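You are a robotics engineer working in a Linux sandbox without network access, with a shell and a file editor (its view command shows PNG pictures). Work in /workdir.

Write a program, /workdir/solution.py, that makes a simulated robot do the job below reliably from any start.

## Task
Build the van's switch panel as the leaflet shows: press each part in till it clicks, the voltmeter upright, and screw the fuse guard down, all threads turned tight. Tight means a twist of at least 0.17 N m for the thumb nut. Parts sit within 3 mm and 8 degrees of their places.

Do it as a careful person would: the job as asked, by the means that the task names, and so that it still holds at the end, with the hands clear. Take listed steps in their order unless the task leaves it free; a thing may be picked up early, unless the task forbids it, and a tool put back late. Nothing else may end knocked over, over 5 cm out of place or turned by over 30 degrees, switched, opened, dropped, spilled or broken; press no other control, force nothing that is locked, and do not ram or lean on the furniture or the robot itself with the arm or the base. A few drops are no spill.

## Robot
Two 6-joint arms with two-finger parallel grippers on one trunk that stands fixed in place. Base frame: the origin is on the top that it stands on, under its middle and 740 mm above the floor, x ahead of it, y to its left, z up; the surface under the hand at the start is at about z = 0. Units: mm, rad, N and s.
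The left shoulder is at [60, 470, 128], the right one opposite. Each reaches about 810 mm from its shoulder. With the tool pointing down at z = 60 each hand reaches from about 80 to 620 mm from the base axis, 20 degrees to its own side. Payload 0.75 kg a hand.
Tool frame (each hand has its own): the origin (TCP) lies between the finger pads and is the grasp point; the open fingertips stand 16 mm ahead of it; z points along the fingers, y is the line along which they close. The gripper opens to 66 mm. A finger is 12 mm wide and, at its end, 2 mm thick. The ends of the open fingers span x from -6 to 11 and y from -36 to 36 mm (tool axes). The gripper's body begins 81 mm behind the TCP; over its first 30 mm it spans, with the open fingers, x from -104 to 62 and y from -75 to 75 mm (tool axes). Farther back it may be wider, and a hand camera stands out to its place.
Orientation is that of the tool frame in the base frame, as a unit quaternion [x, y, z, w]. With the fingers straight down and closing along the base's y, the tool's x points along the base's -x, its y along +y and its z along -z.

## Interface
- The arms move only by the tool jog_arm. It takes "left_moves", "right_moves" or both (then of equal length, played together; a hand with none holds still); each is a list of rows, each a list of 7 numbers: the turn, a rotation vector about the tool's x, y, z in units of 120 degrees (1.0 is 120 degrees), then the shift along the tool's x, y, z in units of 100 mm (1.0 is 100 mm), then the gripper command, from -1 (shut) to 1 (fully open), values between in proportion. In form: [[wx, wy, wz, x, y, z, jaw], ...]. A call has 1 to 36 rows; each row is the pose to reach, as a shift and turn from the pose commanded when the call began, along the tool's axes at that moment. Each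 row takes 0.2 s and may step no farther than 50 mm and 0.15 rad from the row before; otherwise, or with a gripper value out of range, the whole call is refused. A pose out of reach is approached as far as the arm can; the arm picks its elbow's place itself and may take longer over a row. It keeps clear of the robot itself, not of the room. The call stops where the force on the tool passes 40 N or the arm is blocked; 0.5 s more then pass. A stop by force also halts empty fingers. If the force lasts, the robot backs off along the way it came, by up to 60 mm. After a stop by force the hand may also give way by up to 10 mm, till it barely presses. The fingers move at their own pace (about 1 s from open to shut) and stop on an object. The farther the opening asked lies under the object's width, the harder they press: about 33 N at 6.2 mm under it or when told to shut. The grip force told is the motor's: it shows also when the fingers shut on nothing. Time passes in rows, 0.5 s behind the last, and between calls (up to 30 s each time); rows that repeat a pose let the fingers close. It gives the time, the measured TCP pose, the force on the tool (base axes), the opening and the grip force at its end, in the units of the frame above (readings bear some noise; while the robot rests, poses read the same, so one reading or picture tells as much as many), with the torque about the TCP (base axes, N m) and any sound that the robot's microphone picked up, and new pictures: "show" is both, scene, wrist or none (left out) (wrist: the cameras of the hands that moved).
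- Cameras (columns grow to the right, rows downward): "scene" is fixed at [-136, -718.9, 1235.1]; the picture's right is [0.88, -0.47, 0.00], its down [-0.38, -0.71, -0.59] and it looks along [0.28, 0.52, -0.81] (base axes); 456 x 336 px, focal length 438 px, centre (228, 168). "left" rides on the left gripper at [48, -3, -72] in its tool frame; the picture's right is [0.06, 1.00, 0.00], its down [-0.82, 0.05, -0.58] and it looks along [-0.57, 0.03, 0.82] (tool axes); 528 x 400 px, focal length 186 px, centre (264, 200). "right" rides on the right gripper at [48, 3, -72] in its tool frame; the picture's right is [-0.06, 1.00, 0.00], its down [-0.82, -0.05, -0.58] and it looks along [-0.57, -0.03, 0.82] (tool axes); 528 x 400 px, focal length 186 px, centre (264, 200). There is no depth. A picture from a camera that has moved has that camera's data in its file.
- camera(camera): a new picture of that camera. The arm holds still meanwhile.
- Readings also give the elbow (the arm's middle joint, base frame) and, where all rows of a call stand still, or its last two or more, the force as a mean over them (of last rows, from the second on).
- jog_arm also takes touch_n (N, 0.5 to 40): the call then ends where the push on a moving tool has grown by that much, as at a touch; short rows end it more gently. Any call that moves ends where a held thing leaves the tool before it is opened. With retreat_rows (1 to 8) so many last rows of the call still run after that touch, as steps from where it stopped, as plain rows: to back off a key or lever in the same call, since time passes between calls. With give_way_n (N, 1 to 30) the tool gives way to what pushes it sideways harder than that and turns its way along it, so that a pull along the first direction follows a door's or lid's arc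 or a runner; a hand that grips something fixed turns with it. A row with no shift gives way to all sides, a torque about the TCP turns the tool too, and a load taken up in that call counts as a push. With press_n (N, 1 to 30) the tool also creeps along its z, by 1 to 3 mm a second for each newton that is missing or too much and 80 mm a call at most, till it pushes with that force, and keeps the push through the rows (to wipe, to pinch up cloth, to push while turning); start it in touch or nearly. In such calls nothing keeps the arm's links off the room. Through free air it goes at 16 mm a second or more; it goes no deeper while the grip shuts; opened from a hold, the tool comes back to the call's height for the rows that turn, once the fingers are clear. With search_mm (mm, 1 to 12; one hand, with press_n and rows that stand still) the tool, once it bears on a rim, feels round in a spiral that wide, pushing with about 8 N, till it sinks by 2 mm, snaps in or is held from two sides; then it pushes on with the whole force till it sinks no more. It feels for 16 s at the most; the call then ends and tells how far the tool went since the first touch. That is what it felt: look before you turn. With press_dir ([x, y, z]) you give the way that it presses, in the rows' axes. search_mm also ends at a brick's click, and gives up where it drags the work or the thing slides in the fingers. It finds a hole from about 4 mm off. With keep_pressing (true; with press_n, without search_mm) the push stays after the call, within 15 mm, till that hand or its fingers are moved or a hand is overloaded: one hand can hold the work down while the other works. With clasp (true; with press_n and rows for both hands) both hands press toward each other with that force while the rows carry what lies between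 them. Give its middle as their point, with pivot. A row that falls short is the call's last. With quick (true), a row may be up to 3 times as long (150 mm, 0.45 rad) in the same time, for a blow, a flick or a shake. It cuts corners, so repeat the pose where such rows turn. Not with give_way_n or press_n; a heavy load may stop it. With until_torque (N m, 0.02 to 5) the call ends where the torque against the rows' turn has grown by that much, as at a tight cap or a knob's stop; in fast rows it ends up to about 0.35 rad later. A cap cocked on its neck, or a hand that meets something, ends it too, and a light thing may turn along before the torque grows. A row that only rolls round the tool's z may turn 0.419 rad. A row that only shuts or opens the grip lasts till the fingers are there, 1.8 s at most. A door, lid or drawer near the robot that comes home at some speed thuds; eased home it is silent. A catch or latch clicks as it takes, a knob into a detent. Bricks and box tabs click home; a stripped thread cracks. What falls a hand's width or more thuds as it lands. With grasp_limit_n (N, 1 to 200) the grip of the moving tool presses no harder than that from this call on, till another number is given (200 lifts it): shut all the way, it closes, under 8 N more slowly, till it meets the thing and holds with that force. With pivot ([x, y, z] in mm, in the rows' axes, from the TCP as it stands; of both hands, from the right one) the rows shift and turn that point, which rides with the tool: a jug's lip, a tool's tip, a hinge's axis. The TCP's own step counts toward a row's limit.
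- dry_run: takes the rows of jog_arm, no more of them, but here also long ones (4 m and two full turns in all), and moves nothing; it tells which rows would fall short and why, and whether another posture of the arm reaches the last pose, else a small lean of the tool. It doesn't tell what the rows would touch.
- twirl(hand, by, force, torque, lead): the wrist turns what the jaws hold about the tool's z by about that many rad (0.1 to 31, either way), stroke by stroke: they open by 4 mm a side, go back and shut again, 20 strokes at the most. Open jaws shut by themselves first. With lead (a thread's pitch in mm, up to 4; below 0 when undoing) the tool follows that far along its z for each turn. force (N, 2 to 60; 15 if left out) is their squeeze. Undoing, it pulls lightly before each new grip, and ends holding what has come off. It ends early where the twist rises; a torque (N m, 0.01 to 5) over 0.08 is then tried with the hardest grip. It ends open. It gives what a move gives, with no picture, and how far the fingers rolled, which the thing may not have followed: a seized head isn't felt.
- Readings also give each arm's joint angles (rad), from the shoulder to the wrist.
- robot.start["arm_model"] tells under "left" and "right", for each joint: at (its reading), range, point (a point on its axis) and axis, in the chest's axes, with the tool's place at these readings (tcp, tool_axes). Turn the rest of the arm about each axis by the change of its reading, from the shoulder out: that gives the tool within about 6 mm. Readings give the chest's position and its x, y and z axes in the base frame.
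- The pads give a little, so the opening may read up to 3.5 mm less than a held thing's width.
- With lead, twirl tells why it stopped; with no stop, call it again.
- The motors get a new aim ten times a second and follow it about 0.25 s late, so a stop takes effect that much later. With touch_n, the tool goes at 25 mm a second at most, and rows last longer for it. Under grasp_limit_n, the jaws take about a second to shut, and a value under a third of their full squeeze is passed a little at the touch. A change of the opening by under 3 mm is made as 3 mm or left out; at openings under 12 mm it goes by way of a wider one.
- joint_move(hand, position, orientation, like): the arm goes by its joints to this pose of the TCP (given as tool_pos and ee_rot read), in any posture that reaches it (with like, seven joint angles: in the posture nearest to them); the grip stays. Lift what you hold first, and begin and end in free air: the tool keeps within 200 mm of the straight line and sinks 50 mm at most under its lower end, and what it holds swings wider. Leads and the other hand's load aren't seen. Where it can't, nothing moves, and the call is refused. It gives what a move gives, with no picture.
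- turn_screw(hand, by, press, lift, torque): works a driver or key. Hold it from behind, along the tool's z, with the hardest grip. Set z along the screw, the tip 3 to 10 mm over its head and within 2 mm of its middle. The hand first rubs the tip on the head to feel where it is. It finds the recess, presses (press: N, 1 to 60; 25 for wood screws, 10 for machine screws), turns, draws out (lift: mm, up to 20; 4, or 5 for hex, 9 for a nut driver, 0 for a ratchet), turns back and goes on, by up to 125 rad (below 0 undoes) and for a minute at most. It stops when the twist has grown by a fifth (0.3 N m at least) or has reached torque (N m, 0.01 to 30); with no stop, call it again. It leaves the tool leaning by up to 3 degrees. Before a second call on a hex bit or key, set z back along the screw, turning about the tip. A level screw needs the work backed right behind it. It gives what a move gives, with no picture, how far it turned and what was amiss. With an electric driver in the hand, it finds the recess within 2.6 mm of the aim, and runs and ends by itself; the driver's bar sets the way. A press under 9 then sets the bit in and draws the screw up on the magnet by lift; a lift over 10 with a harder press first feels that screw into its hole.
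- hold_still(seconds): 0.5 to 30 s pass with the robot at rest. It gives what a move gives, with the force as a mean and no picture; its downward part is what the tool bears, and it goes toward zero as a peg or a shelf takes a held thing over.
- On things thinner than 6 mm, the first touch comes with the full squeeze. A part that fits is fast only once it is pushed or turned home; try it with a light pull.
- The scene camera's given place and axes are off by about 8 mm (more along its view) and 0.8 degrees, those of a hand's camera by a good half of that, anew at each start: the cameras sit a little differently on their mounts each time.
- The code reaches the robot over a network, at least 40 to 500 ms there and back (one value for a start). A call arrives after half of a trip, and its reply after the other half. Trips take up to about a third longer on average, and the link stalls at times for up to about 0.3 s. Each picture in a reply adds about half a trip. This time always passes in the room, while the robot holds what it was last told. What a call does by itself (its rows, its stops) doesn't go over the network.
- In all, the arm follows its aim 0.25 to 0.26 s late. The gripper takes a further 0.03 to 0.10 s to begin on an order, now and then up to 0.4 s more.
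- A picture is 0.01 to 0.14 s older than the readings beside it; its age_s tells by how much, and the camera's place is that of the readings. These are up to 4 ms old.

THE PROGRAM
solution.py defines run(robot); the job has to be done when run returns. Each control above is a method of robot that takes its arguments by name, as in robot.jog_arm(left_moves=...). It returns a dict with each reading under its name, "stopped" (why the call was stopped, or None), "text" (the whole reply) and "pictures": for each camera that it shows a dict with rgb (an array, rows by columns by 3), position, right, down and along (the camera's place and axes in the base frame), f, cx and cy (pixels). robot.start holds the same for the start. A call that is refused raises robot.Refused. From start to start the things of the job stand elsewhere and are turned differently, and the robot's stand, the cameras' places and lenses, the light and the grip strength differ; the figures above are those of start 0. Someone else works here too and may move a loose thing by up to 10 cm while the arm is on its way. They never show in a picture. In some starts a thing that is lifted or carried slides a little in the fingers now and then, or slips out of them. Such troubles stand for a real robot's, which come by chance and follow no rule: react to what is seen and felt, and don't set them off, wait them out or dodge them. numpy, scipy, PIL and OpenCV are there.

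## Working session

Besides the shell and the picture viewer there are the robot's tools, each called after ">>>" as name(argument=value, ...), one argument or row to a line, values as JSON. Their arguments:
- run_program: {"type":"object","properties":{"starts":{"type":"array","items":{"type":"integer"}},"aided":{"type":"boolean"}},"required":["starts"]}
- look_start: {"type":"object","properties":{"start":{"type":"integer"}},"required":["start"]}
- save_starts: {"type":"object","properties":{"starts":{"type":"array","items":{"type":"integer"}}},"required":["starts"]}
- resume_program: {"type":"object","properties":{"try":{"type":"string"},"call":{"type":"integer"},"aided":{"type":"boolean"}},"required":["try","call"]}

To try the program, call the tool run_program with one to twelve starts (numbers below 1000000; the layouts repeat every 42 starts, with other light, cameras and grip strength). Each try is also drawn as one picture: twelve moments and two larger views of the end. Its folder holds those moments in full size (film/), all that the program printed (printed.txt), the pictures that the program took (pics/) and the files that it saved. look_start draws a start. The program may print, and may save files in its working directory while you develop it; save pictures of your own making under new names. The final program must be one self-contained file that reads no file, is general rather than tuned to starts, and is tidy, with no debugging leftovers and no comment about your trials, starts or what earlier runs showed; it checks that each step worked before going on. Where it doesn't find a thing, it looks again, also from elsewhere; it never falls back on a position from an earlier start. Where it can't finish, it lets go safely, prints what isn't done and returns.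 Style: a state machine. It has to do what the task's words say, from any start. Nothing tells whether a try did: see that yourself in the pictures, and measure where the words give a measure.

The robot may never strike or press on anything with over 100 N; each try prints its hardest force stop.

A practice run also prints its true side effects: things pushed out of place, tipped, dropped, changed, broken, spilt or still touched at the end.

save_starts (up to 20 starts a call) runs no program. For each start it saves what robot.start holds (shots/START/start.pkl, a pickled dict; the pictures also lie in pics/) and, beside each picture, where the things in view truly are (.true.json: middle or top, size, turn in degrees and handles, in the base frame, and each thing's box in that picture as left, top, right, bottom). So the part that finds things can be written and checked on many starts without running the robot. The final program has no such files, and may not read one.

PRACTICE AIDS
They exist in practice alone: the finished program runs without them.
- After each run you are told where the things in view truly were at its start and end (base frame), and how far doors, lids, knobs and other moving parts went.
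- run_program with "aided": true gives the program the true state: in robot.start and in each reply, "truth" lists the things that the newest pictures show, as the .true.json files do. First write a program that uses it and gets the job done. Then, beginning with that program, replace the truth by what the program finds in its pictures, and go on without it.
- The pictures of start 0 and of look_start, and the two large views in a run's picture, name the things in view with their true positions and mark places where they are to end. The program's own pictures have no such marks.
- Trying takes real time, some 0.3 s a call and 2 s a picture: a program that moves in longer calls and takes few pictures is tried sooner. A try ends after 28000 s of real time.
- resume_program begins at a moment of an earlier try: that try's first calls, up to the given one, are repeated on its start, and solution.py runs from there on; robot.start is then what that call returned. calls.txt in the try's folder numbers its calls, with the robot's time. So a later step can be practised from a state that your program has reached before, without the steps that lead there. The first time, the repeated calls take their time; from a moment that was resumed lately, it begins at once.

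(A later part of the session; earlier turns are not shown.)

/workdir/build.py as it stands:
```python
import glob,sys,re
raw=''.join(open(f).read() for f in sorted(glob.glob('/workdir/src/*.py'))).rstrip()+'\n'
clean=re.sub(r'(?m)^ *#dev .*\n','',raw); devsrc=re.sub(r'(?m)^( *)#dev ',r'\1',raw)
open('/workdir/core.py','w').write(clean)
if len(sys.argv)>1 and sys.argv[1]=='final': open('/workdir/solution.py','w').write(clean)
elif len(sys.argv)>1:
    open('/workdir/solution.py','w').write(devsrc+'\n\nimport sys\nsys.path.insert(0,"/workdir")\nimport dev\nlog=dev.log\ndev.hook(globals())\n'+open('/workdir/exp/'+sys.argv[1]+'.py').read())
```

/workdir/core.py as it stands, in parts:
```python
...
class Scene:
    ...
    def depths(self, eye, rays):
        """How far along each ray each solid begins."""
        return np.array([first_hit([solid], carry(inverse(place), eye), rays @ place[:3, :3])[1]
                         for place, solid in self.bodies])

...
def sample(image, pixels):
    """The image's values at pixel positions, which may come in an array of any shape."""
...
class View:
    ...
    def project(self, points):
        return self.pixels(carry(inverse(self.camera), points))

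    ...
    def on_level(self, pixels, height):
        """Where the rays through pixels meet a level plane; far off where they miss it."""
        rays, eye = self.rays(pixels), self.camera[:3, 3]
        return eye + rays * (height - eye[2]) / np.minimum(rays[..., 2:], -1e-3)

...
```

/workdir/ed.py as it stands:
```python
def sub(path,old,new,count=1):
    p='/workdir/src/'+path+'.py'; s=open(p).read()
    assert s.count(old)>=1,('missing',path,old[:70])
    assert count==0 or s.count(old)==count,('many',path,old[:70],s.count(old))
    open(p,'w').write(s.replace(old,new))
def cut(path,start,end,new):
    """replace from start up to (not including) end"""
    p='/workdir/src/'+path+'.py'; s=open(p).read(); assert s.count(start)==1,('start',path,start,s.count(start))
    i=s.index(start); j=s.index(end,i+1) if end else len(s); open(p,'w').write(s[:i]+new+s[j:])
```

```bash
cd /workdir && python3 build.py full && python3 - <<'E'
import re,ast
s=open('core.py').read(); t=ast.parse(s)
names=[]
for n in ast.walk(t):
    if isinstance(n,(ast.FunctionDef,ast.ClassDef)): names.append(n.name)
for n in t.body:
    if isinstance(n,ast.Assign):
        names+=[x.id for x in ast.walk(n) if isinstance(x,ast.Name) and isinstance(x.ctx,ast.Store)]
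    if isinstance(n,(ast.Import,ast.ImportFrom)): names+=[a.asname or a.name for a in n.names]
used={}
for n in ast.walk(t):
    k=n.id if isinstance(n,ast.Name) and isinstance(n.ctx,ast.Load) else n.attr if isinstance(n,ast.Attribute) and isinstance(n.ctx,ast.Load) else None
    used[k]=used.get(k,0)+1
print([n for n in names if n not in used and not n.startswith('__')])
print([n.attr for n in ast.walk(t) if isinstance(n,ast.Attribute) and isinstance(n.ctx,ast.Store) and n.attr not in used])
print(len(s.splitlines()), max(map(len,s.splitlines())))
E
free -m; cat src/c_scene.py src/e_survey.py src/g_look.py
```

```text
['floor', 'on_level', 'shows']
[]
2455 140
               total        used        free      shared  buff/cache   available
Mem:            3984         357        3656          13         188        3626
Swap:              0           0           0
# ----------------------------------------------------------------------------------------------
# What is in the way
# ----------------------------------------------------------------------------------------------

SIDE_MARGIN = 1.5


def finger_balls():
    """Balls (x, y, z, radius) that cover the finger on the +y side, with y counted from its pad."""
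    balls = []
    for back in (0, 3, 6, 10, 15, 21, 28, 36, 46, 58, 72, 86):
        taper = min(back, 55)
        for x in np.linspace(-2.4 - 0.36 * taper, 8.2 + 0.26 * taper, 4):
            balls += [(x, y, FINGERTIP - back, 0.07 * back) for y in (0.1 * taper, 2.2 + 0.38 * back)]
    return np.array(balls)


def body_balls():
    """Balls that cover the gripper's body, its camera and the wrist, in the tool's frame."""
    blocks = (((-24, 20), (-67, 67), (-92, -89)), ((52, 54), (0, 0), (-86, -80)),
              ((-96, -30), (-15, 15), (-122, -89)))
    balls = [(*point, 16) for block in blocks
             for point in itertools.product(*(np.linspace(a, b, int((b - a) / 16) + 2) for a, b in block))]
    return np.unique(balls + [(0, 0, z, 55) for z in (-140, -170, -200)], axis=0)


FINGER_BALLS, BODY_BALLS = finger_balls(), body_balls()


def finger_pair(opening):
    finger = FINGER_BALLS + (0, opening / 2, 0, 0)
    return np.vstack([finger, finger * (1, -1, 1, 1)])


def moved(frame, balls):
    return np.c_[carry(frame, balls[:, :3]), balls[:, 3]]


class Scene:
    """Placed solids, to keep clear of and to see things against."""

    def __init__(self, bodies):
        self.bodies = bodies
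        self.axes = np.array([place[:3, :3] for place, _ in bodies])
        self.middles = np.array([carry(place, solid.middle) for place, solid in bodies])
        self.round = np.array([isinstance(solid, Drum) for _, solid in bodies])
        self.halves = np.array([solid.half for _, solid in bodies]) + SIDE_MARGIN * (abs(self.axes[:, 2]) < 0.9)

    def gaps(self, points, chosen):
        local = abs(np.matmul(points - self.middles[chosen, None], self.axes[chosen]))
        drums = self.round[chosen]
        local[drums, :, 0], local[drums, :, 1] = np.hypot(local[drums, :, 0], local[drums, :, 1]), -1e3
        beyond = local - self.halves[chosen, None]
        return np.sqrt((np.maximum(beyond, 0) ** 2).sum(2)) + np.minimum(beyond.max(2), 0)

    def slack(self, balls, enough=20.0):
        """The least gap between any ball and any solid, up to what is enough."""
        middle = balls[:, :3].mean(0, keepdims=True)
        extent = (np.linalg.norm(balls[:, :3] - middle, axis=1) + balls[:, 3]).max()
        near = np.flatnonzero(self.gaps(middle, np.arange(len(self.bodies)))[:, 0] < extent + enough)
        return float((self.gaps(balls[:, :3], near) - balls[:, 3]).min(initial=enough))

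    def depths(self, eye, rays):
        """How far along each ray each solid begins."""
        return np.array([first_hit([solid], carry(inverse(place), eye), rays @ place[:3, :3])[1]
                         for place, solid in self.bodies])

    def floor(self, x, y):
        """The height of the topmost surface at a place."""
        return 400 - float(self.depths(np.array([x, y, 400.0]), np.array([[0.0, 0.0, -1.0]])).min(initial=400))


# ----------------------------------------------------------------------------------------------
# Keeping track of the parts
# ----------------------------------------------------------------------------------------------

MAP_PITCH = 4.0
MAP = np.stack(np.meshgrid(np.arange(-290, 270, MAP_PITCH), np.arange(-590, 590, MAP_PITCH), [0.0],
                           indexing="ij"), -1)[:, :, 0]
MAP[..., 2] = floor_height(MAP + (0, 0, 100))
FAINT_FIT, GOOD_FIT = 0.12, 0.3


def paint_maps(paints, looks, height, anywhere):
    """For each paint, the mean evidence of it at a height above each spot of the bench.

    Unless the search is to go anywhere, it leaves out the console and what is seen against unknown things.
    """
    points = MAP + (0, 0, height)
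    total, count = np.zeros((len(paints), *MAP.shape[:2])), np.full(MAP.shape[:2], 0.3)
    for look in looks:
        pixels = look.view.project(points)
        seen = look.open_to(points) & (np.linalg.norm(points - look.view.camera[:3, 3], axis=-1) < 480)
        seen &= anywhere | (MAP[..., 2] < FACE) & (look.at(look.backdrop, pixels, 2) != ANY)
        total[:, seen] += look.evidence([PAINT_NAMES.index(paint) for paint in paints], pixels[seen])
        count += seen
    return total / count


def peaks(image, least, apart):
    """The map's cells at which an image has its high points, highest first."""
    tops = (image >= cv2.dilate(image, np.ones((2 * apart + 1,) * 2))) & (image > least)
    return sorted(map(tuple, np.argwhere(tops)), key=lambda cell: -image[cell])


def nearest_looks(looks, spot, count=4):
    seeing = [look for look in looks if look.open_to(spot[None], 15)[0]]
    return sorted(seeing, key=lambda look: length(look.view.camera[:3, 3] - spot))[:count]


def find_guard(part, looks):
    """The clear guard's pose, by a search for a strip of its size, and the fit's quality."""
    shown = paint_maps(["clear"], looks, 18, bool(part.picks))[0].clip(-0.4, 1)
    x, y = np.meshgrid(*[np.arange(-32, 33) * MAP_PITCH] * 2, indexing="ij")
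    found = []
    for yaw in np.radians(np.arange(0, 180, 3)):
        along, across = abs(x * np.cos(yaw) + y * np.sin(yaw)), abs(y * np.cos(yaw) - x * np.sin(yaw))
        strip, around = ((along < GUARD[0] / 2 + extra) & (across < GUARD[1] / 2 + extra) for extra in (0, 12))
        score = cv2.filter2D(shown, -1, (1.0 * strip - 0.5 * (around & ~strip)) / strip.sum())
        cell = np.unravel_index(score.argmax(), score.shape)
        found.append((score[cell], shift(*MAP[cell] + (0, 0, 9)) @ turn(2, yaw)))
    return fit_guard(part, settled(part, max(found, key=lambda item: item[0])[1]), looks)


def fit_guard(part, place, looks):
    """The guard's pose near a given one, and the fit's quality: that of its edges, if its tint shows between them."""
    ends = [carry(place, (x, 0, 9)) for x in (-80, 0, 80)]
    looks = list({id(look): look for end in ends for look in nearest_looks(looks, end, 3)}.values())
    if not looks:
        return place, 0.0
    place, edges = max((refine(part, place @ shift(x, 0, 0), looks, (6, 4, 4, 3, 2, 1.5), (0.01, 0.1, 0.1, 10, 10, 3))
                        for x in (-14, -7, 0, 7, 14)), key=lambda fit: fit[1])
    top = carry(place, [(x, y, 9) for x in range(-80, 81, 8) for y in (-6, 6)])
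    tint = np.concatenate([look.evidence([PAINT_NAMES.index("clear")], look.view.project(top[look.open_to(top)]))[0]
                           for look in looks] + [[0]]).mean()
    return place, min(edges, 1.5 * tint)


class Bench:
    """The furniture, and the parts as they were last seen."""

    def __init__(self, robot_foot):
        self.fixed = furniture(robot_foot)
        self.parts = kit()

    def bodies(self, *without):
        return [body for part in self.parts if part.place is not None and part not in without for body in part.bodies()]

    def scene(self, *without):
        return Scene(self.fixed + self.bodies(*without))

    def loose(self):
        return [part for part in self.parts if not part.done and part.place is not None]

    def lost(self):
        return [part for part in self.parts if not part.done and part.place is None]

    def looks(self, views):
        return [Look(view, self.scene(*self.loose())) for view in views]

    def amid_others(self, part, looks):
        return [look.including(self.bodies(part)) for look in looks]

    def refit(self, part, looks):
        """A part's pose near where it was last seen, and the fit's quality."""
        looks, spot = self.amid_others(part, looks), part.place[:3, 3]
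        if part.kind == "guard":
            fits = [fit_guard(part, part.place, looks)]
        else:
            looks = nearest_looks(looks, spot)
            fits = [polish(part, [part.place], looks, Match(part, spot, looks, 36)), fit_near(part, spot, looks)]
        if length((part.place - part.seat)[:2, 3]) < 15:
            fits.append(fit_at_seat(part, looks))
        return max(fits, key=lambda fit: fit[1])

    def confirm(self, part, looks, least):
        """Corrects a part's pose by close looks; it is lost if they show nothing or another part there."""
        place, quality = self.refit(part, looks)
        #dev dev.fit('close', part, place, self.amid_others(part, looks), quality, place[:3, 3] - part.place[:3, 3], round(lean(place[:3, 2])))
        if quality < least:
            part.decoys.append(part.place[:3, 3])
        part.place = place if quality > least else None
        looks = self.amid_others(part, looks)
        for other in self.parts:
            if part.place is not None and not other.done and other.kind == part.kind != "nut" and other is not part:
                if judge(other, place, looks, Match(other, place[:3, 3], looks, 36))[1] > quality + 0.04:
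                    #dev log('it is the', other.name)
                    part.place, other.place = other.place, place
                    return self.confirm(other, looks, least)

    def review(self, looks, *besides):
        """Marks as lost the parts that are no longer where some looks should show them."""
        for part in self.loose():
            spot = part.place[:3, 3]
            near = [look for look in nearest_looks(self.amid_others(part, looks), spot)
                    if length(look.view.camera[:3, 3] - spot) < 280]
            if part not in besides and len(near) > 1 and part.kind != "guard":
                if Match(part, spot, near).quality(part.place) < 0.1:
                    place, quality = self.refit(part, looks)
                    #dev log('review', part.name, round(quality, 2), place[:3, 3] - spot)
                    part.place = place if quality > GOOD_FIT else None

    def discover(self, looks, least):
        """Finds lost parts among what the looks show and the known things do not explain."""
        looks, missing = [look.including(self.bodies()) for look in looks], []
        while self.lost() != missing:
            missing = self.lost()
            for kinds in (("rocker", "module"), ("nut", "knob"), ("fuse",), ("guard",)):
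                wanted = [part for part in self.lost() if part.kind in kinds]
                for quality, part, place in sorted(self.candidates(wanted, looks), key=lambda fit: -fit[0]):
                    if quality > least and part.place is None and self.unclaimed(part, place[:3, 3]):
                        #dev log('found', part.name, round(quality, 2), place[:3, 3], round(lean(place[:3, 2])))
                        part.place = place
                        for look in looks:
                            look.add(part.bodies())

    def unclaimed(self, part, spot):
        """Whether a spot is neither another part's nor one where close looks did not show this part."""
        return (all(length(other.place[:3, 3] - spot) > 9 + other.half[1] for other in self.loose())
                and sum(length(decoy - spot) < 20 for decoy in part.decoys) < 2)

    def candidates(self, parts, looks):
        """Fits of some parts at the spots that show most of their colours: (quality, part, pose)."""
        fits = []
        for colour, kind in sorted({(part.colour, part.kind) for part in parts}):
            alike = [part for part in parts if (part.colour, part.kind) == (colour, kind)]
            if kind == "guard":
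                place, quality = find_guard(alike[0], looks)
                return [(quality, alike[0], place)]
            size, paints = alike[0].half[2], [colour] + ["white"] * (colour == "black" and kind == "module")
            heights, anywhere = (4, 10) if kind == "fuse" else (size, 2 * size), any(part.picks for part in alike)
            layers = [cv2.GaussianBlur(paint_maps(paints, looks, height, anywhere).max(0).clip(0), (0, 0),
                                       size / 2 / MAP_PITCH) for height in heights]
            spots = [MAP[cell] + (0, 0, heights[np.argmax([layer[cell] for layer in layers])])
                     for cell in peaks(np.max(layers, axis=0), 0.12, 4)]
            for part in alike:
                for spot in [spot for spot in spots if self.unclaimed(part, spot)][:2 + 2 * len(alike) + 4 * anywhere]:
                    place, quality = fit_near(part, spot, nearest_looks(looks, spot))
                    fits.append((quality, part, place))
        return fits


def console_error(look, point):
    """By how much the console, near a point, lies off where the arm's readings put it."""
    view = look.view
    heights = view.camera[2, 3] + look.depth * look.rays[..., 2]
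    clear = cv2.resize((heights < FACE + 1).astype(np.uint8), view.free.shape[::-1]) * view.free
    found = sight_marks(view, FACE_MARKS, view.camera, clear, 3)
    if found is None:
        return np.zeros(3)
    camera, spread_ = found
    seen = carry(inverse(camera), point)
    slopes = camera[:3, :3] @ np.c_[np.cross(np.eye(3), seen).T, np.eye(3)]
    return np.linalg.solve(np.eye(3) + slopes @ spread_ @ slopes.T / 0.8 ** 2, carry(view.camera, seen) - point)


# ----------------------------------------------------------------------------------------------
# Where to look from
# ----------------------------------------------------------------------------------------------

CALIBRATION_VIEWS = ((90, 155, 0, 0, 0), (60, 145, 60, 0, 20), (60, 145, -60, 0, -15), (60, 135, -120, 25, 0),
                     (40, 130, -90, 40, 0), (100, 135, 0, 25, 25), (130, 135, 30, -20, 0),
                     (90, 135, 90, 0, -20), (90, 130, -30, 10, -30))


def leaning(towards, degrees, yaw):
    """The tool's axes when it points down, turned by a yaw and leant so that the hand lies to one side."""
    return turn_deg(2, towards) @ turn_deg(1, degrees) @ turn_deg(2, yaw - towards) @ DOWN


def learn_from(arm, view):
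    """Finds the console anywhere in a view and adds it to the arm's sightings; tells whether that worked."""
    score, console = find_console(view)
    view.camera = inverse(console) @ view.camera
    if score < 0.4 or not arm.sight(view, 14):
        return False
    if len(arm.sightings) == 1:
        arm.base = arm.base - console[:3, 3]
    arm.calibrate()
    return True


def calibrate_on_console(arm):
    """Finds the console from above, then looks at it from many postures to learn the arm's errors."""
    arm.sightings, views = [], []
    for x, y in ((-20, 90), (-50, 40), (-20, 160)):
        views.append(arm.follow(arm.swing(arm.joints, arm.posture(shift(x, arm.side * y, 230) @ DOWN)), look=True))
        if learn_from(arm, views[-1]):
            break
    else:
        raise Setback(f"the {arm.name} camera does not find the console")
    for y, z, yaw, sideways, ahead in CALIBRATION_VIEWS:
        q = arm.posture(shift(-15, arm.side * y, z) @ turn_deg(0, -arm.side * sideways) @ turn_deg(1, ahead)
                        @ turn_deg(2, arm.side * yaw) @ DOWN)
        if q is not None:
            views.append(arm.follow(arm.swing(arm.joints, q), look=True))
            learn_from(arm, views[-1])
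    arm.sightings = []
    for view in views:
        view.camera = arm.tool_at(view.joints) @ arm.mount()
        arm.sight(view, 6)
    if len(arm.sightings) < 6 or arm.calibrate() > 2:
        raise Setback(f"the {arm.name} camera's views of the console do not agree")
    arm.find_finger_roll(views)


def survey_postures(arm, round_):
    """Postures from which the camera sees each spot on this arm's side of the bench twice or more.

    Each further round of them looks from other places.
    """
    varied = shift(35 * np.sin(2.1 * round_), 35 * np.sin(1.3 * round_), -25 * (round_ % 3)) @ turn_deg(2, 35 * np.sin(2 * round_))
    stands = ((-130, 60, 0), (-150, 260, 0), (-130, 470, 0), (-30, 330, 90), (20, 480, 0), (30, 300, 0),
              (90, 420, 0), (-10, 400, -90), (-130, 200, -90), (30, 90, 0))
    return [q for x, y, yaw in stands
            if (q := arm.posture(shift(x, arm.side * y, 190) @ varied @ turn_deg(2, arm.side * yaw) @ DOWN)) is not None]


def close_postures(arm, scene, part, round_):
    """Three postures from which the camera sees a part between the fingers, from well spread directions.

    Each further round of them looks from other directions.
    """
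    options, spot, distance = [], part.place[:3, 3], 95.0 if part.kind == "guard" else 55.0
    leans = [(0, 0)] + list(itertools.product(range(0, 360, 60), (18, 36)))
    for (towards, degrees), back in itertools.product(leans, (distance, distance + 35)):
        if len(options) > 14 and degrees != 18:
            continue
        for yaw in range(0, 360, 30):
            tool = shift(*spot) @ turn_deg(2, 23 * round_) @ leaning(towards, degrees, yaw) @ shift(10, 0, -back)
            q = arm.posture(tool)
            if q is not None and abs(q[5]) < 2.8 and arm.slack(scene, q, FULL_OPENING, 12) > 10:
                eye = (tool @ arm.mount())[:3, 3]
                low = spot + [(x, y, -3) for x in (-12, 12) for y in (-12, 12)]
                hidden = (scene.depths(eye, low - eye).min(0) < 0.88).mean()
                cost = 0.004 * degrees + 0.004 * (back - distance) + hidden + 0.02 * abs(lean(unit(eye - spot)) - 28)
                cost += 3 * max(0, q[2] - 2.15)
                options.append((cost, unit(eye - spot), q))
    chosen = []
    while options and len(chosen) < 3:
        chosen.append(min(options, key=lambda option: option[0] + 0.02 * abs(option[2] - arm.joints).sum()
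                          - min([0.7] + [length(option[1] - other[1]) for other in chosen])))
        options = [option for option in options if option is not chosen[-1]]
    return sorted((q for _, _, q in chosen), key=lambda q: q[5] * (1 if arm.joints[5] < 0 else -1))
```

```bash
cd /workdir && grep -n -A7 "def on_level(\|def shows(" src/*.py
```

```text
src/d_view.py:55:    def on_level(self, pixels, height):
src/d_view.py-56-        """Where the rays through pixels meet a level plane; far off where they miss it."""
src/d_view.py-57-        rays, eye = self.rays(pixels), self.camera[:3, 3]
src/d_view.py-58-        return eye + rays * (height - eye[2]) / np.minimum(rays[..., 2:], -1e-3)
src/d_view.py-59-
src/d_view.py:60:    def shows(self, points):
src/d_view.py-61-        return sample(self.free, self.project(points)) > 0.99
src/d_view.py-62-
src/d_view.py-63-    def across(self, seen, along):
src/d_view.py-64-        """Pixels of edge points in the camera's frame, and the edge's direction and normal there."""
src/d_view.py-65-        pixels = self.pixels(seen)
src/d_view.py-66-        tangents = unit(self.pixels(seen + 0.1 * along) - pixels)
src/d_view.py-67-        return pixels, tangents, np.c_[-tangents[:, 1], tangents[:, 0]]
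```

```bash
cd /workdir && python3 - <<'E'
from ed import *
sub('d_view','''    def on_level(self, pixels, height):
        """Where the rays through pixels meet a level plane; far off where they miss it."""
        rays, eye = self.rays(pixels), self.camera[:3, 3]
        return eye + rays * (height - eye[2]) / np.minimum(rays[..., 2:], -1e-3)

    def shows(self, points):
        return sample(self.free, self.project(points)) > 0.99

''','')
sub('c_scene','''
    def floor(self, x, y):
        """The height of the topmost surface at a place."""
        return 400 - float(self.depths(np.array([x, y, 400.0]), np.array([[0.0, 0.0, -1.0]])).min(initial=400))
''','')
E
python3 build.py full && python3 -c "import core" && du -sh runs && df -h /workdir | tail -1
```

```text
7.0G	runs
/dev/vda        252G  9.2G   73G  12% /
```

>>> run_program(
  starts=[85,93,95,96,97,98,99,102,106,107],
  aided=true,
)

```text
start 85: the program ran to its end; ended at 2451 s after 915 calls; force stops 0; side effects: none; picture: runs/041_start85/film.png
truly, at the start (base frame, mm): fuse guard middle [442.0, -312.0, 18.0], turned -86.0 degrees; rocker module middle [410.0, 210.0, 21.0], turned -28.0 degrees; rocker module middle [259.0, 283.0, 21.0], turned -152.0 degrees; rocker module middle [433.0, 378.0, 21.0], turned -57.0 degrees; rocker module middle [176.0, 376.0, 17.0], turned 167.0 degrees; blade fuse middle [306.0, 172.0, 12.0], turned 28.0 degrees; blade fuse middle [442.0, 280.0, 12.0], turned -68.0 degrees; blade fuse middle [384.0, 315.0, 12.0], turned 68.0 degrees; blade fuse middle [223.0, 102.0, 12.0], turned 82.0 degrees; voltmeter middle [346.0, -271.0, 26.0], turned -28.0 degrees; charging module middle [231.0, -81.0, 26.0], turned -173.0 degrees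; outlet module middle [287.0, -392.0, 26.0], turned -21.0 degrees; dimmer knob middle [168.0, -293.0, 12.0], turned -88.0 degrees; thumb nut middle [244.0, -235.0, 16.0], turned 23.0 degrees; thumb nut middle [376.0, -456.0, 12.0], turned -7.0 degrees; switch console middle [340.0, -20.0, 45.0], turned -90.0 degrees
truly, at the end (base frame, mm): fuse guard middle [442.0, -312.0, 18.0], turned -86.0 degrees; rocker module middle [375.0, 89.0, 48.0], turned 91.0 degrees; rocker module middle [375.0, 50.0, 48.0], turned 90.0 degrees; rocker module middle [375.0, 11.0, 48.0], turned 89.0 degrees; rocker module middle [375.0, -28.0, 48.0], turned -91.0 degrees; blade fuse middle [306.0, 172.0, 12.0], turned 28.0 degrees; blade fuse middle [442.0, 281.0, 12.0], turned -68.0 degrees; blade fuse middle [385.0, 316.0, 12.0], turned 68.0 degrees; blade fuse middle [223.0, 103.0, 12.0], turned 82.0 degrees; voltmeter middle [375.0, -97.0, 46.0], turned -91.0 degrees; charging module middle [375.0, -149.0, 46.0], turned -102.0 degrees; outlet module middle [301.0, -150.0, 46.0], turned 66.0 degrees; dimmer knob middle [227.0, -260.0, 17.0], turned -41.0 degrees; thumb nut middle [244.0, -235.0, 16.0], turned 23.0 degrees; thumb nut middle [377.0, -459.0, 10.0], turned -12.0 degrees; orange t-shirt middle [399.0, -757.0, 32.0], its own corners (two of the hem, then the upper outer ends) [[337.0, -761.0, 2.0], [390.0, -755.0, 1.0], [432.0, -858.0, 1.0], [348.0, -682.0, 1.0]], the middle of its top edge [481.0, -766.0, 3.0], 18% lying open
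red rocker: it has shifted in the fingers
knob: it did not find its way in
knob: it did not find its way in
knob: it did not find its way in
knob: it did not find its way in
knob: it did not find its way in
knob: it did not find its way in
knob: it did not find its way in
knob: it did not find its way in
knob: it did not find its way in
knob: it did not find its way in
knob: it did not find its way in
knob: it did not find its way in
knob: it did not find its way in
knob: it did not find its way in
knob: it did not find its way in
knob: it did not find its way in
knob: it did not find its way in
knob: it did not find its way in
knob: it did not find its way in
knob: it did not find its way in
Not done: knob, orange fuse, red fuse, brown fuse, blue fuse, guard, left nut, right nut

start 93: the program ran to its end; ended at 2340 s after 1129 calls; force stops 0; side effects: none; picture: runs/041_start93/film.png
truly, at the start (base frame, mm): fuse guard middle [456.0, -403.0, 18.0], turned 106.0 degrees; rocker module middle [376.0, 308.0, 21.0], turned 3.0 degrees; rocker module middle [297.0, 343.0, 21.0], turned -22.0 degrees; rocker module middle [394.0, 399.0, 21.0], turned -106.0 degrees; rocker module middle [251.0, 194.0, 21.0], turned -138.0 degrees; blade fuse middle [464.0, 246.0, 12.0], turned 176.0 degrees; blade fuse middle [253.0, 290.0, 12.0], turned -118.0 degrees; blade fuse middle [234.0, 364.0, 12.0], turned 60.0 degrees; blade fuse middle [347.0, 405.0, 12.0], turned -16.0 degrees; voltmeter middle [379.0, -290.0, 26.0], turned -114.0 degrees; charging module middle [221.0, -422.0, 26.0], turned 53.0 degrees; outlet module middle [206.0, -258.0, 26.0], turned -18.0 degrees; dimmer knob middle [206.0, -85.0, 17.0], turned 21.0 degrees;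 thumb nut middle [315.0, -262.0, 16.0], turned 171.0 degrees; thumb nut middle [351.0, -434.0, 16.0], turned -166.0 degrees; switch console middle [340.0, -20.0, 45.0], turned -90.0 degrees
truly, at the end (base frame, mm): fuse guard middle [293.0, 29.0, 62.0], turned 90.0 degrees; rocker module middle [373.0, 88.0, 49.0], turned 90.0 degrees; rocker module middle [374.0, 49.0, 48.0], turned 90.0 degrees; rocker module middle [373.0, 10.0, 48.0], turned 90.0 degrees; rocker module middle [373.0, -29.0, 48.0], turned 90.0 degrees; blade fuse middle [293.0, 88.0, 56.0], turned 90.0 degrees; blade fuse middle [293.0, 49.0, 56.0], turned 90.0 degrees; voltmeter middle [373.0, -98.0, 46.0], turned -88.0 degrees; charging module middle [373.0, -150.0, 46.0], turned 131.0 degrees; outlet module middle [299.0, -150.0, 46.0], turned -102.0 degrees; dimmer knob middle [299.0, -105.0, 64.0], turned 69.0 degrees; thumb nut middle [293.0, -61.0, 77.0], turned 12.0 degrees; thumb nut middle [293.0, 120.0, 77.0], turned 3.0 degrees; orange t-shirt middle [398.0, -757.0, 32.0], its own corners (two of the hem, then the upper outer ends) [[337.0, -761.0, 2.0], [390.0, -755.0, 1.0], [431.0, -858.0, 1.0], [347.0, -682.0, 1.0]], the middle of its top edge [481.0, -766.0, 3.0], 18% lying open
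red fuse: it did not click home
brown fuse: it did not click home
blue fuse: it did not click home
left nut: the left arm was stopped: stopped in row 1 (left hand): the held thing left the tool; the commanded pose is now the measured one
The panel is built.

start 95: the program ran to its end; ended at 2796 s after 1275 calls; force stops 0; side effects: none; picture: runs/041_start95/film.png
truly, at the start (base frame, mm): fuse guard middle [398.0, -305.0, 18.0], turned 82.0 degrees; rocker module middle [421.0, 236.0, 21.0], turned -141.0 degrees; rocker module middle [201.0, 370.0, 21.0], turned -85.0 degrees; rocker module middle [295.0, 365.0, 21.0], turned -154.0 degrees; rocker module middle [231.0, 70.0, 21.0], turned -38.0 degrees; blade fuse middle [264.0, 319.0, 12.0], turned -93.0 degrees; voltmeter middle [153.0, -350.0, 16.0], turned -94.0 degrees; charging module middle [298.0, -424.0, 26.0], turned -110.0 degrees; outlet module middle [322.0, -326.0, 26.0], turned -169.0 degrees; dimmer knob middle [491.0, -315.0, 12.0], turned 94.0 degrees; thumb nut middle [199.0, -258.0, 16.0], turned -91.0 degrees; thumb nut middle [184.0, -78.0, 12.0], turned 143.0 degrees; switch console middle [340.0, -20.0, 45.0], turned -90.0 degrees; switch kit board middle [330.0, -20.0, 11.0], turned -90.0 degrees; switch panel leaflet middle [603.0, 31.0, 133.0], turned -90.0 degrees
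truly, at the end (base frame, mm): fuse guard middle [293.0, 29.0, 62.0], turned -90.0 degrees; rocker module middle [373.0, 88.0, 48.0], turned 89.0 degrees; rocker module middle [373.0, 49.0, 48.0], turned 90.0 degrees; rocker module middle [373.0, 10.0, 48.0], turned 89.0 degrees; rocker module middle [373.0, -29.0, 48.0], turned 91.0 degrees; blade fuse middle [293.0, 87.0, 56.0], turned 90.0 degrees; blade fuse middle [293.0, 49.0, 56.0], turned 90.0 degrees; voltmeter middle [373.0, -98.0, 46.0], turned -92.0 degrees; charging module middle [373.0, -150.0, 46.0], turned -65.0 degrees; outlet module middle [299.0, -150.0, 46.0], turned 148.0 degrees; dimmer knob middle [299.0, -105.0, 64.0], turned 162.0 degrees; thumb nut middle [293.0, 120.0, 77.0], turned 50.0 degrees; thumb nut middle [293.0, -61.0, 77.0], turned -113.0 degrees; orange t-shirt middle [398.0, -757.0, 32.0], its own corners (two of the hem, then the upper outer ends) [[337.0, -761.0, 2.0], [390.0, -755.0, 1.0], [431.0, -858.0, 1.0], [347.0, -682.0, 1.0]], the middle of its top edge [481.0, -766.0, 3.0], 18% lying open
knob: the fingers met something on their way
knob: it has shifted in the fingers
right nut: the right arm was stopped: stopped in row 6 (right hand): the held thing left the tool; the commanded pose is now the measured one
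The panel is built.

start 96: the program ran to its end; ended at 2166 s after 673 calls; force stops 0; side effects: none; picture: runs/041_start96/film.png
truly, at the start (base frame, mm): fuse guard middle [478.0, -352.0, 17.0], turned 38.0 degrees; rocker module middle [284.0, 215.0, 21.0], turned -80.0 degrees; rocker module middle [426.0, 385.0, 21.0], turned -35.0 degrees; rocker module middle [391.0, 301.0, 21.0], turned -27.0 degrees; rocker module middle [244.0, 354.0, 21.0], turned 96.0 degrees; blade fuse middle [300.0, 329.0, 12.0], turned -74.0 degrees; blade fuse middle [181.0, 239.0, 10.0], turned -103.0 degrees; voltmeter middle [277.0, -445.0, 26.0], turned -147.0 degrees; charging module middle [193.0, -131.0, 26.0], turned 10.0 degrees; outlet module middle [198.0, -299.0, 26.0], turned 171.0 degrees; dimmer knob middle [233.0, 18.0, 17.0], turned 115.0 degrees; thumb nut middle [287.0, -296.0, 16.0], turned 96.0 degrees; thumb nut middle [358.0, -421.0, 16.0], turned -90.0 degrees; switch console middle [340.0, -20.0, 45.0], turned -90.0 degrees; switch kit board middle [330.0, -20.0, 11.0], turned -90.0 degrees; switch panel leaflet middle [595.0, 9.0, 133.0], turned -90.0 degrees
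truly, at the end (base frame, mm): fuse guard middle [478.0, -352.0, 17.0], turned 38.0 degrees; rocker module middle [374.0, 88.0, 49.0], turned 90.0 degrees; rocker module middle [374.0, 49.0, 48.0], turned 90.0 degrees; rocker module middle [374.0, 10.0, 48.0], turned 90.0 degrees; rocker module middle [374.0, -29.0, 48.0], turned 90.0 degrees; blade fuse middle [467.0, 220.0, 12.0], turned 13.0 degrees; blade fuse middle [300.0, 329.0, 12.0], turned -74.0 degrees; blade fuse middle [181.0, 239.0, 10.0], turned -103.0 degrees; charging module middle [374.0, -150.0, 46.0], turned 48.0 degrees; outlet module middle [300.0, -150.0, 46.0], turned -130.0 degrees; dimmer knob middle [300.0, -105.0, 64.0], turned 6.0 degrees; thumb nut middle [287.0, -296.0, 16.0], turned 96.0 degrees; thumb nut middle [358.0, -421.0, 16.0], turned -90.0 degrees; orange t-shirt middle [398.0, -757.0, 32.0], its own corners (two of the hem, then the upper outer ends) [[337.0, -761.0, 2.0], [390.0, -755.0, 1.0], [431.0, -858.0, 1.0], [347.0, -682.0, 1.0]], the middle of its top edge [481.0, -766.0, 3.0], 18% lying open
Not done: orange fuse, red fuse, brown fuse, blue fuse, guard, left nut, right nut

start 97: the program ran to its end; ended at 2333 s after 1096 calls; force stops 0; side effects: none; picture: runs/041_start97/film.png
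truly, at the start (base frame, mm): fuse guard middle [405.0, -330.0, 18.0], turned -88.0 degrees; rocker module middle [404.0, 273.0, 21.0], turned 0.0 degrees; rocker module middle [230.0, 372.0, 21.0], turned 146.0 degrees; rocker module middle [205.0, 186.0, 21.0], turned -33.0 degrees; rocker module middle [389.0, 336.0, 21.0], turned 53.0 degrees; blade fuse middle [315.0, 287.0, 12.0], turned -99.0 degrees; blade fuse middle [214.0, 9.0, 12.0], turned 173.0 degrees; blade fuse middle [251.0, 262.0, 12.0], turned -133.0 degrees; blade fuse middle [230.0, 104.0, 12.0], turned -146.0 degrees; voltmeter middle [258.0, -482.0, 16.0], turned 0.0 degrees; charging module middle [199.0, -182.0, 26.0], turned -54.0 degrees; outlet module middle [312.0, -242.0, 26.0], turned -124.0 degrees; dimmer knob middle [452.0, -252.0, 17.0], turned 142.0 degrees; thumb nut middle [255.0, -368.0, 16.0], turned -30.0 degrees; thumb nut middle [350.0, -428.0, 16.0], turned -114.0 degrees; switch console middle [340.0, -20.0, 45.0], turned -90.0 degrees
truly, at the end (base frame, mm): fuse guard middle [294.0, 30.0, 62.0], turned 90.0 degrees; rocker module middle [373.0, 88.0, 48.0], turned 90.0 degrees; rocker module middle [373.0, 49.0, 48.0], turned 89.0 degrees; rocker module middle [374.0, 10.0, 48.0], turned 90.0 degrees; rocker module middle [373.0, -29.0, 48.0], turned 91.0 degrees; blade fuse middle [293.0, 89.0, 56.0], turned 90.0 degrees; blade fuse middle [293.0, 50.0, 56.0], turned 90.0 degrees; voltmeter middle [373.0, -98.0, 46.0], turned -90.0 degrees; charging module middle [373.0, -150.0, 46.0], turned -21.0 degrees; outlet module middle [299.0, -150.0, 46.0], turned 170.0 degrees; dimmer knob middle [299.0, -105.0, 64.0], turned -31.0 degrees; thumb nut middle [293.0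, 120.0, 77.0], turned -105.0 degrees; thumb nut middle [293.0, -61.0, 77.0], turned -141.0 degrees; orange t-shirt middle [399.0, -757.0, 32.0], its own corners (two of the hem, then the upper outer ends) [[337.0, -761.0, 2.0], [390.0, -755.0, 1.0], [432.0, -858.0, 1.0], [348.0, -682.0, 1.0]], the middle of its top edge [481.0, -766.0, 3.0], 18% lying open
voltmeter: it does not lie as it did
brown fuse: it is not where it was seen
The panel is built.

start 98: the program ran to its end; ended at 2629 s after 1127 calls; force stops 0; side effects: none; picture: runs/041_start98/film.png
truly, at the start (base frame, mm): fuse guard middle [405.0, -330.0, 18.0], turned -88.0 degrees; rocker module middle [184.0, 281.0, 19.0], turned 172.0 degrees; rocker module middle [432.0, 401.0, 21.0], turned -15.0 degrees; rocker module middle [299.0, 381.0, 21.0], turned -148.0 degrees; rocker module middle [435.0, 249.0, 21.0], turned -136.0 degrees; blade fuse middle [376.0, 242.0, 12.0], turned 109.0 degrees; blade fuse middle [236.0, 176.0, 12.0], turned 3.0 degrees; blade fuse middle [231.0, 402.0, 12.0], turned -25.0 degrees; blade fuse middle [238.0, 133.0, 12.0], turned 77.0 degrees; voltmeter middle [287.0, -271.0, 26.0], turned 31.0 degrees; charging module middle [321.0, -344.0, 26.0], turned 25.0 degrees; outlet module middle [330.0, -406.0, 26.0], turned 11.0 degrees; dimmer knob middle [181.0, -288.0, 13.0], turned -163.0 degrees; thumb nut middle [459.0, -338.0, 16.0], turned 141.0 degrees; thumb nut middle [231.0, -111.0, 16.0], turned -58.0 degrees; switch console middle [340.0, -20.0, 45.0], turned -90.0 degrees
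truly, at the end (base frame, mm): fuse guard middle [294.0, 29.0, 62.0], turned 90.0 degrees; rocker module middle [374.0, 88.0, 48.0], turned 90.0 degrees; rocker module middle [374.0, 49.0, 49.0], turned 90.0 degrees; rocker module middle [374.0, 10.0, 48.0], turned 90.0 degrees; rocker module middle [374.0, -29.0, 48.0], turned 90.0 degrees; blade fuse middle [293.0, 87.0, 56.0], turned 91.0 degrees; blade fuse middle [293.0, 49.0, 56.0], turned 90.0 degrees; voltmeter middle [373.0, -98.0, 46.0], turned -89.0 degrees; charging module middle [373.0, -150.0, 46.0], turned -43.0 degrees; outlet module middle [299.0, -150.0, 46.0], turned -134.0 degrees; dimmer knob middle [299.0, -105.0, 64.0], turned 105.0 degrees; thumb nut middle [293.0, -61.0, 77.0], turned -56.0 degrees; thumb nut middle [293.0, 120.0, 77.0], turned -151.0 degrees; orange t-shirt middle [398.0, -757.0, 32.0], its own corners (two of the hem, then the upper outer ends) [[337.0, -761.0, 2.0], [390.0, -755.0, 1.0], [431.0, -858.0, 1.0], [347.0, -682.0, 1.0]], the middle of its top edge [481.0, -766.0, 3.0], 18% lying open
red rocker: the left arm was stopped: stopped in row 5 (left hand): the held thing left the tool; the commanded pose is now the measured one
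orange fuse: it did not click home
The panel is built.

start 99: the program ran to its end; ended at 2390 s after 1131 calls; force stops 0; side effects: none; picture: runs/041_start99/film.png
truly, at the start (base frame, mm): fuse guard middle [405.0, -330.0, 18.0], turned -88.0 degrees; rocker module middle [448.0, 295.0, 21.0], turned -57.0 degrees; rocker module middle [196.0, 120.0, 21.0], turned -86.0 degrees; rocker module middle [296.0, 190.0, 21.0], turned 30.0 degrees; rocker module middle [205.0, 251.0, 21.0], turned 54.0 degrees; blade fuse middle [440.0, 367.0, 12.0], turned 83.0 degrees; blade fuse middle [212.0, -36.0, 12.0], turned -157.0 degrees; blade fuse middle [219.0, 78.0, 12.0], turned -177.0 degrees; blade fuse middle [310.0, 269.0, 12.0], turned 44.0 degrees; voltmeter middle [209.0, -411.0, 26.0], turned 38.0 degrees; charging module middle [340.0, -482.0, 16.0], turned -13.0 degrees; outlet module middle [297.0, -323.0, 26.0], turned -34.0 degrees; dimmer knob middle [480.0, -368.0, 13.0], turned 153.0 degrees; thumb nut middle [462.0, -305.0, 16.0], turned -92.0 degrees; thumb nut middle [221.0, -169.0, 16.0], turned -60.0 degrees; switch panel leaflet middle [596.0, -75.0, 133.0], turned -91.0 degrees
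truly, at the end (base frame, mm): fuse guard middle [293.0, 29.0, 62.0], turned 90.0 degrees; rocker module middle [373.0, 88.0, 48.0], turned 90.0 degrees; rocker module middle [374.0, 49.0, 48.0], turned 90.0 degrees; rocker module middle [373.0, 10.0, 48.0], turned 91.0 degrees; rocker module middle [373.0, -29.0, 48.0], turned 91.0 degrees; blade fuse middle [293.0, 88.0, 56.0], turned 90.0 degrees; blade fuse middle [293.0, 50.0, 56.0], turned 90.0 degrees; voltmeter middle [373.0, -98.0, 46.0], turned -89.0 degrees; charging module middle [373.0, -150.0, 46.0], turned -95.0 degrees; outlet module middle [299.0, -150.0, 46.0], turned 76.0 degrees; dimmer knob middle [299.0, -105.0, 64.0], turned -108.0 degrees; thumb nut middle [293.0, -61.0, 77.0], turned 11.0 degrees; thumb nut middle [293.0, 120.0, 77.0], turned -154.0 degrees; orange t-shirt middle [398.0, -757.0, 32.0], its own corners (two of the hem, then the upper outer ends) [[337.0, -761.0, 2.0], [390.0, -755.0, 1.0], [431.0, -858.0, 1.0], [347.0, -682.0, 1.0]], the middle of its top edge [481.0, -766.0, 3.0], 18% lying open
orange fuse: it did not click home
brown fuse: it did not click home
left nut: the left arm was stopped: stopped in row 1 (left hand): the held thing left the tool; the commanded pose is now the measured one
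The panel is built.

start 102: the program ran to its end; ended at 3054 s after 1257 calls; force stops 1, the hardest at 40 N; side effects: none; picture: runs/041_start102/film.png
truly, at the start (base frame, mm): fuse guard middle [402.0, -437.0, 18.0], turned -86.0 degrees; rocker module middle [253.0, 287.0, 21.0], turned -86.0 degrees; rocker module middle [288.0, 420.0, 18.0], turned 107.0 degrees; rocker module middle [358.0, 431.0, 16.0], turned 134.0 degrees; rocker module middle [384.0, 344.0, 21.0], turned -61.0 degrees; blade fuse middle [397.0, 227.0, 12.0], turned -127.0 degrees; blade fuse middle [439.0, 252.0, 12.0], turned 110.0 degrees; blade fuse middle [300.0, 278.0, 12.0], turned 8.0 degrees; blade fuse middle [437.0, 204.0, 12.0], turned -9.0 degrees; voltmeter middle [199.0, -75.0, 26.0], turned -68.0 degrees; charging module middle [336.0, -418.0, 26.0], turned 90.0 degrees; outlet module middle [229.0, -481.0, 17.0], turned 2.0 degrees; dimmer knob middle [213.0, -178.0, 17.0], turned 112.0 degrees; thumb nut middle [204.0, -232.0, 16.0], turned 85.0 degrees; thumb nut middle [182.0, -328.0, 11.0], turned -178.0 degrees; switch console middle [340.0, -20.0, 45.0], turned -90.0 degrees
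truly, at the end (base frame, mm): fuse guard middle [293.0, 28.0, 62.0], turned -90.0 degrees; rocker module middle [374.0, 88.0, 48.0], turned 90.0 degrees; rocker module middle [374.0, 49.0, 48.0], turned 90.0 degrees; rocker module middle [373.0, 10.0, 48.0], turned -90.0 degrees; rocker module middle [373.0, -29.0, 49.0], turned 90.0 degrees; blade fuse middle [293.0, 88.0, 56.0], turned 90.0 degrees; blade fuse middle [293.0, 49.0, 56.0], turned 90.0 degrees; voltmeter middle [373.0, -98.0, 46.0], turned -91.0 degrees; charging module middle [373.0, -150.0, 46.0], turned 77.0 degrees; outlet module middle [299.0, -150.0, 46.0], turned 4.0 degrees; dimmer knob middle [299.0, -105.0, 64.0], turned 13.0 degrees; thumb nut middle [293.0, 120.0, 77.0], turned 43.0 degrees; thumb nut middle [293.0, -61.0, 77.0], turned -109.0 degrees; orange t-shirt middle [398.0, -757.0, 32.0], its own corners (two of the hem, then the upper outer ends) [[337.0, -761.0, 2.0], [390.0, -755.0, 1.0], [431.0, -858.0, 1.0], [347.0, -682.0, 1.0]], the middle of its top edge [481.0, -766.0, 3.0], 18% lying open
red fuse: the left arm was stopped: stopped in row 1 (left hand): the force on the tool passed its limit at 40 N (the readings are from after the stop); the commanded pose is now the measured one
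brown fuse: it did not click home
blue fuse: it does not lie as it did
left nut: the left arm was stopped: stopped in row 1 (left hand): the held thing left the tool; the commanded pose is now the measured one
The panel is built.

start 106: the program ran to its end; ended at 2357 s after 1192 calls; force stops 0; side effects: none; picture: runs/041_start106/film.png
truly, at the start (base frame, mm): fuse guard middle [473.0, -314.0, 18.0], turned -31.0 degrees; rocker module middle [440.0, 365.0, 21.0], turned 154.0 degrees; rocker module middle [200.0, 334.0, 21.0], turned -23.0 degrees; rocker module middle [213.0, 34.0, 21.0], turned 14.0 degrees; rocker module middle [212.0, 137.0, 21.0], turned 48.0 degrees; blade fuse middle [240.0, 478.0, 3.0], turned -36.0 degrees; blade fuse middle [310.0, 458.0, 12.0], turned -95.0 degrees; blade fuse middle [287.0, 375.0, 12.0], turned 57.0 degrees; blade fuse middle [384.0, 260.0, 12.0], turned 147.0 degrees; voltmeter middle [291.0, -257.0, 26.0], turned -171.0 degrees; charging module middle [303.0, -321.0, 26.0], turned -3.0 degrees; outlet module middle [210.0, -38.0, 26.0], turned -140.0 degrees; dimmer knob middle [180.0, -190.0, 13.0], turned 135.0 degrees; thumb nut middle [211.0, -399.0, 16.0], turned 128.0 degrees; thumb nut middle [339.0, -228.0, 16.0], turned -93.0 degrees; switch console middle [340.0, 30.0, 45.0], turned -90.0 degrees
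truly, at the end (base frame, mm): fuse guard middle [293.0, 79.0, 62.0], turned 90.0 degrees; rocker module middle [373.0, 137.0, 48.0], turned 90.0 degrees; rocker module middle [373.0, 98.0, 48.0], turned 90.0 degrees; rocker module middle [373.0, 59.0, 48.0], turned 90.0 degrees; rocker module middle [373.0, 20.0, 48.0], turned 90.0 degrees; blade fuse middle [293.0, 137.0, 56.0], turned 90.0 degrees; blade fuse middle [293.0, 98.0, 57.0], turned 90.0 degrees; voltmeter middle [373.0, -49.0, 46.0], turned -90.0 degrees; charging module middle [373.0, -101.0, 46.0], turned -5.0 degrees; outlet module middle [299.0, -101.0, 46.0], turned -124.0 degrees; dimmer knob middle [299.0, -56.0, 64.0], turned 45.0 degrees; thumb nut middle [293.0, 169.0, 77.0], turned -38.0 degrees; thumb nut middle [293.0, -12.0, 77.0], turned -75.0 degrees; orange t-shirt middle [398.0, -707.0, 32.0], its own corners (two of the hem, then the upper outer ends) [[337.0, -711.0, 2.0], [390.0, -705.0, 1.0], [431.0, -808.0, 1.0], [347.0, -632.0, 1.0]], the middle of its top edge [481.0, -716.0, 3.0], 18% lying open
truly, parts that move: label printer cover turns from 0 (shut) to 110 (open) degrees: -0 at the start, -0 to -0 on the way, -0 at the end
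orange fuse: it did not click home
blue fuse: it did not click home
The panel is built.

start 107: the program ran to its end; ended at 2530 s after 1147 calls; force stops 0; side effects: none; picture: runs/041_start107/film.png
truly, at the start (base frame, mm): fuse guard middle [452.0, -383.0, 18.0], turned 168.0 degrees; rocker module middle [410.0, 351.0, 21.0], turned -19.0 degrees; rocker module middle [426.0, 256.0, 21.0], turned -7.0 degrees; rocker module middle [225.0, 330.0, 21.0], turned -113.0 degrees; rocker module middle [297.0, 261.0, 21.0], turned -5.0 degrees; blade fuse middle [283.0, 423.0, 10.0], turned -173.0 degrees; blade fuse middle [285.0, 209.0, 12.0], turned -44.0 degrees; voltmeter middle [222.0, -51.0, 26.0], turned 47.0 degrees; charging module middle [234.0, -309.0, 26.0], turned 24.0 degrees; outlet module middle [213.0, -231.0, 26.0], turned 15.0 degrees; dimmer knob middle [230.0, -371.0, 17.0], turned -176.0 degrees; thumb nut middle [310.0, -412.0, 16.0], turned -153.0 degrees; thumb nut middle [195.0, -419.0, 16.0], turned -43.0 degrees; switch console middle [340.0, -20.0, 45.0], turned -90.0 degrees; switch kit board middle [330.0, -20.0, 11.0], turned -90.0 degrees; switch panel leaflet middle [595.0, -9.0, 133.0], turned -87.0 degrees
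truly, at the end (base frame, mm): fuse guard middle [293.0, 27.0, 62.0], turned -90.0 degrees; rocker module middle [373.0, 87.0, 48.0], turned 89.0 degrees; rocker module middle [373.0, 48.0, 48.0], turned 90.0 degrees; rocker module middle [373.0, 9.0, 48.0], turned 90.0 degrees; rocker module middle [373.0, -30.0, 48.0], turned 90.0 degrees; blade fuse middle [293.0, 87.0, 56.0], turned 89.0 degrees; blade fuse middle [293.0, 47.0, 56.0], turned 90.0 degrees; voltmeter middle [373.0, -99.0, 46.0], turned -91.0 degrees; charging module middle [373.0, -151.0, 46.0], turned 48.0 degrees; outlet module middle [299.0, -151.0, 46.0], turned -170.0 degrees; dimmer knob middle [299.0, -106.0, 64.0], turned 22.0 degrees; thumb nut middle [293.0, 119.0, 77.0], turned 74.0 degrees; thumb nut middle [293.0, -62.0, 77.0], turned 145.0 degrees; orange t-shirt middle [398.0, -757.0, 32.0], its own corners (two of the hem, then the upper outer ends) [[337.0, -761.0, 2.0], [390.0, -755.0, 1.0], [431.0, -858.0, 1.0], [347.0, -682.0, 1.0]], the middle of its top edge [481.0, -766.0, 3.0], 18% lying open
red fuse: it did not click home
blue fuse: it did not click home
right nut: the right arm does not reach there
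right nut: the right arm was stopped: stopped in row 1 (right hand): the held thing left the tool; the commanded pose is now the measured one
The panel is built.
```

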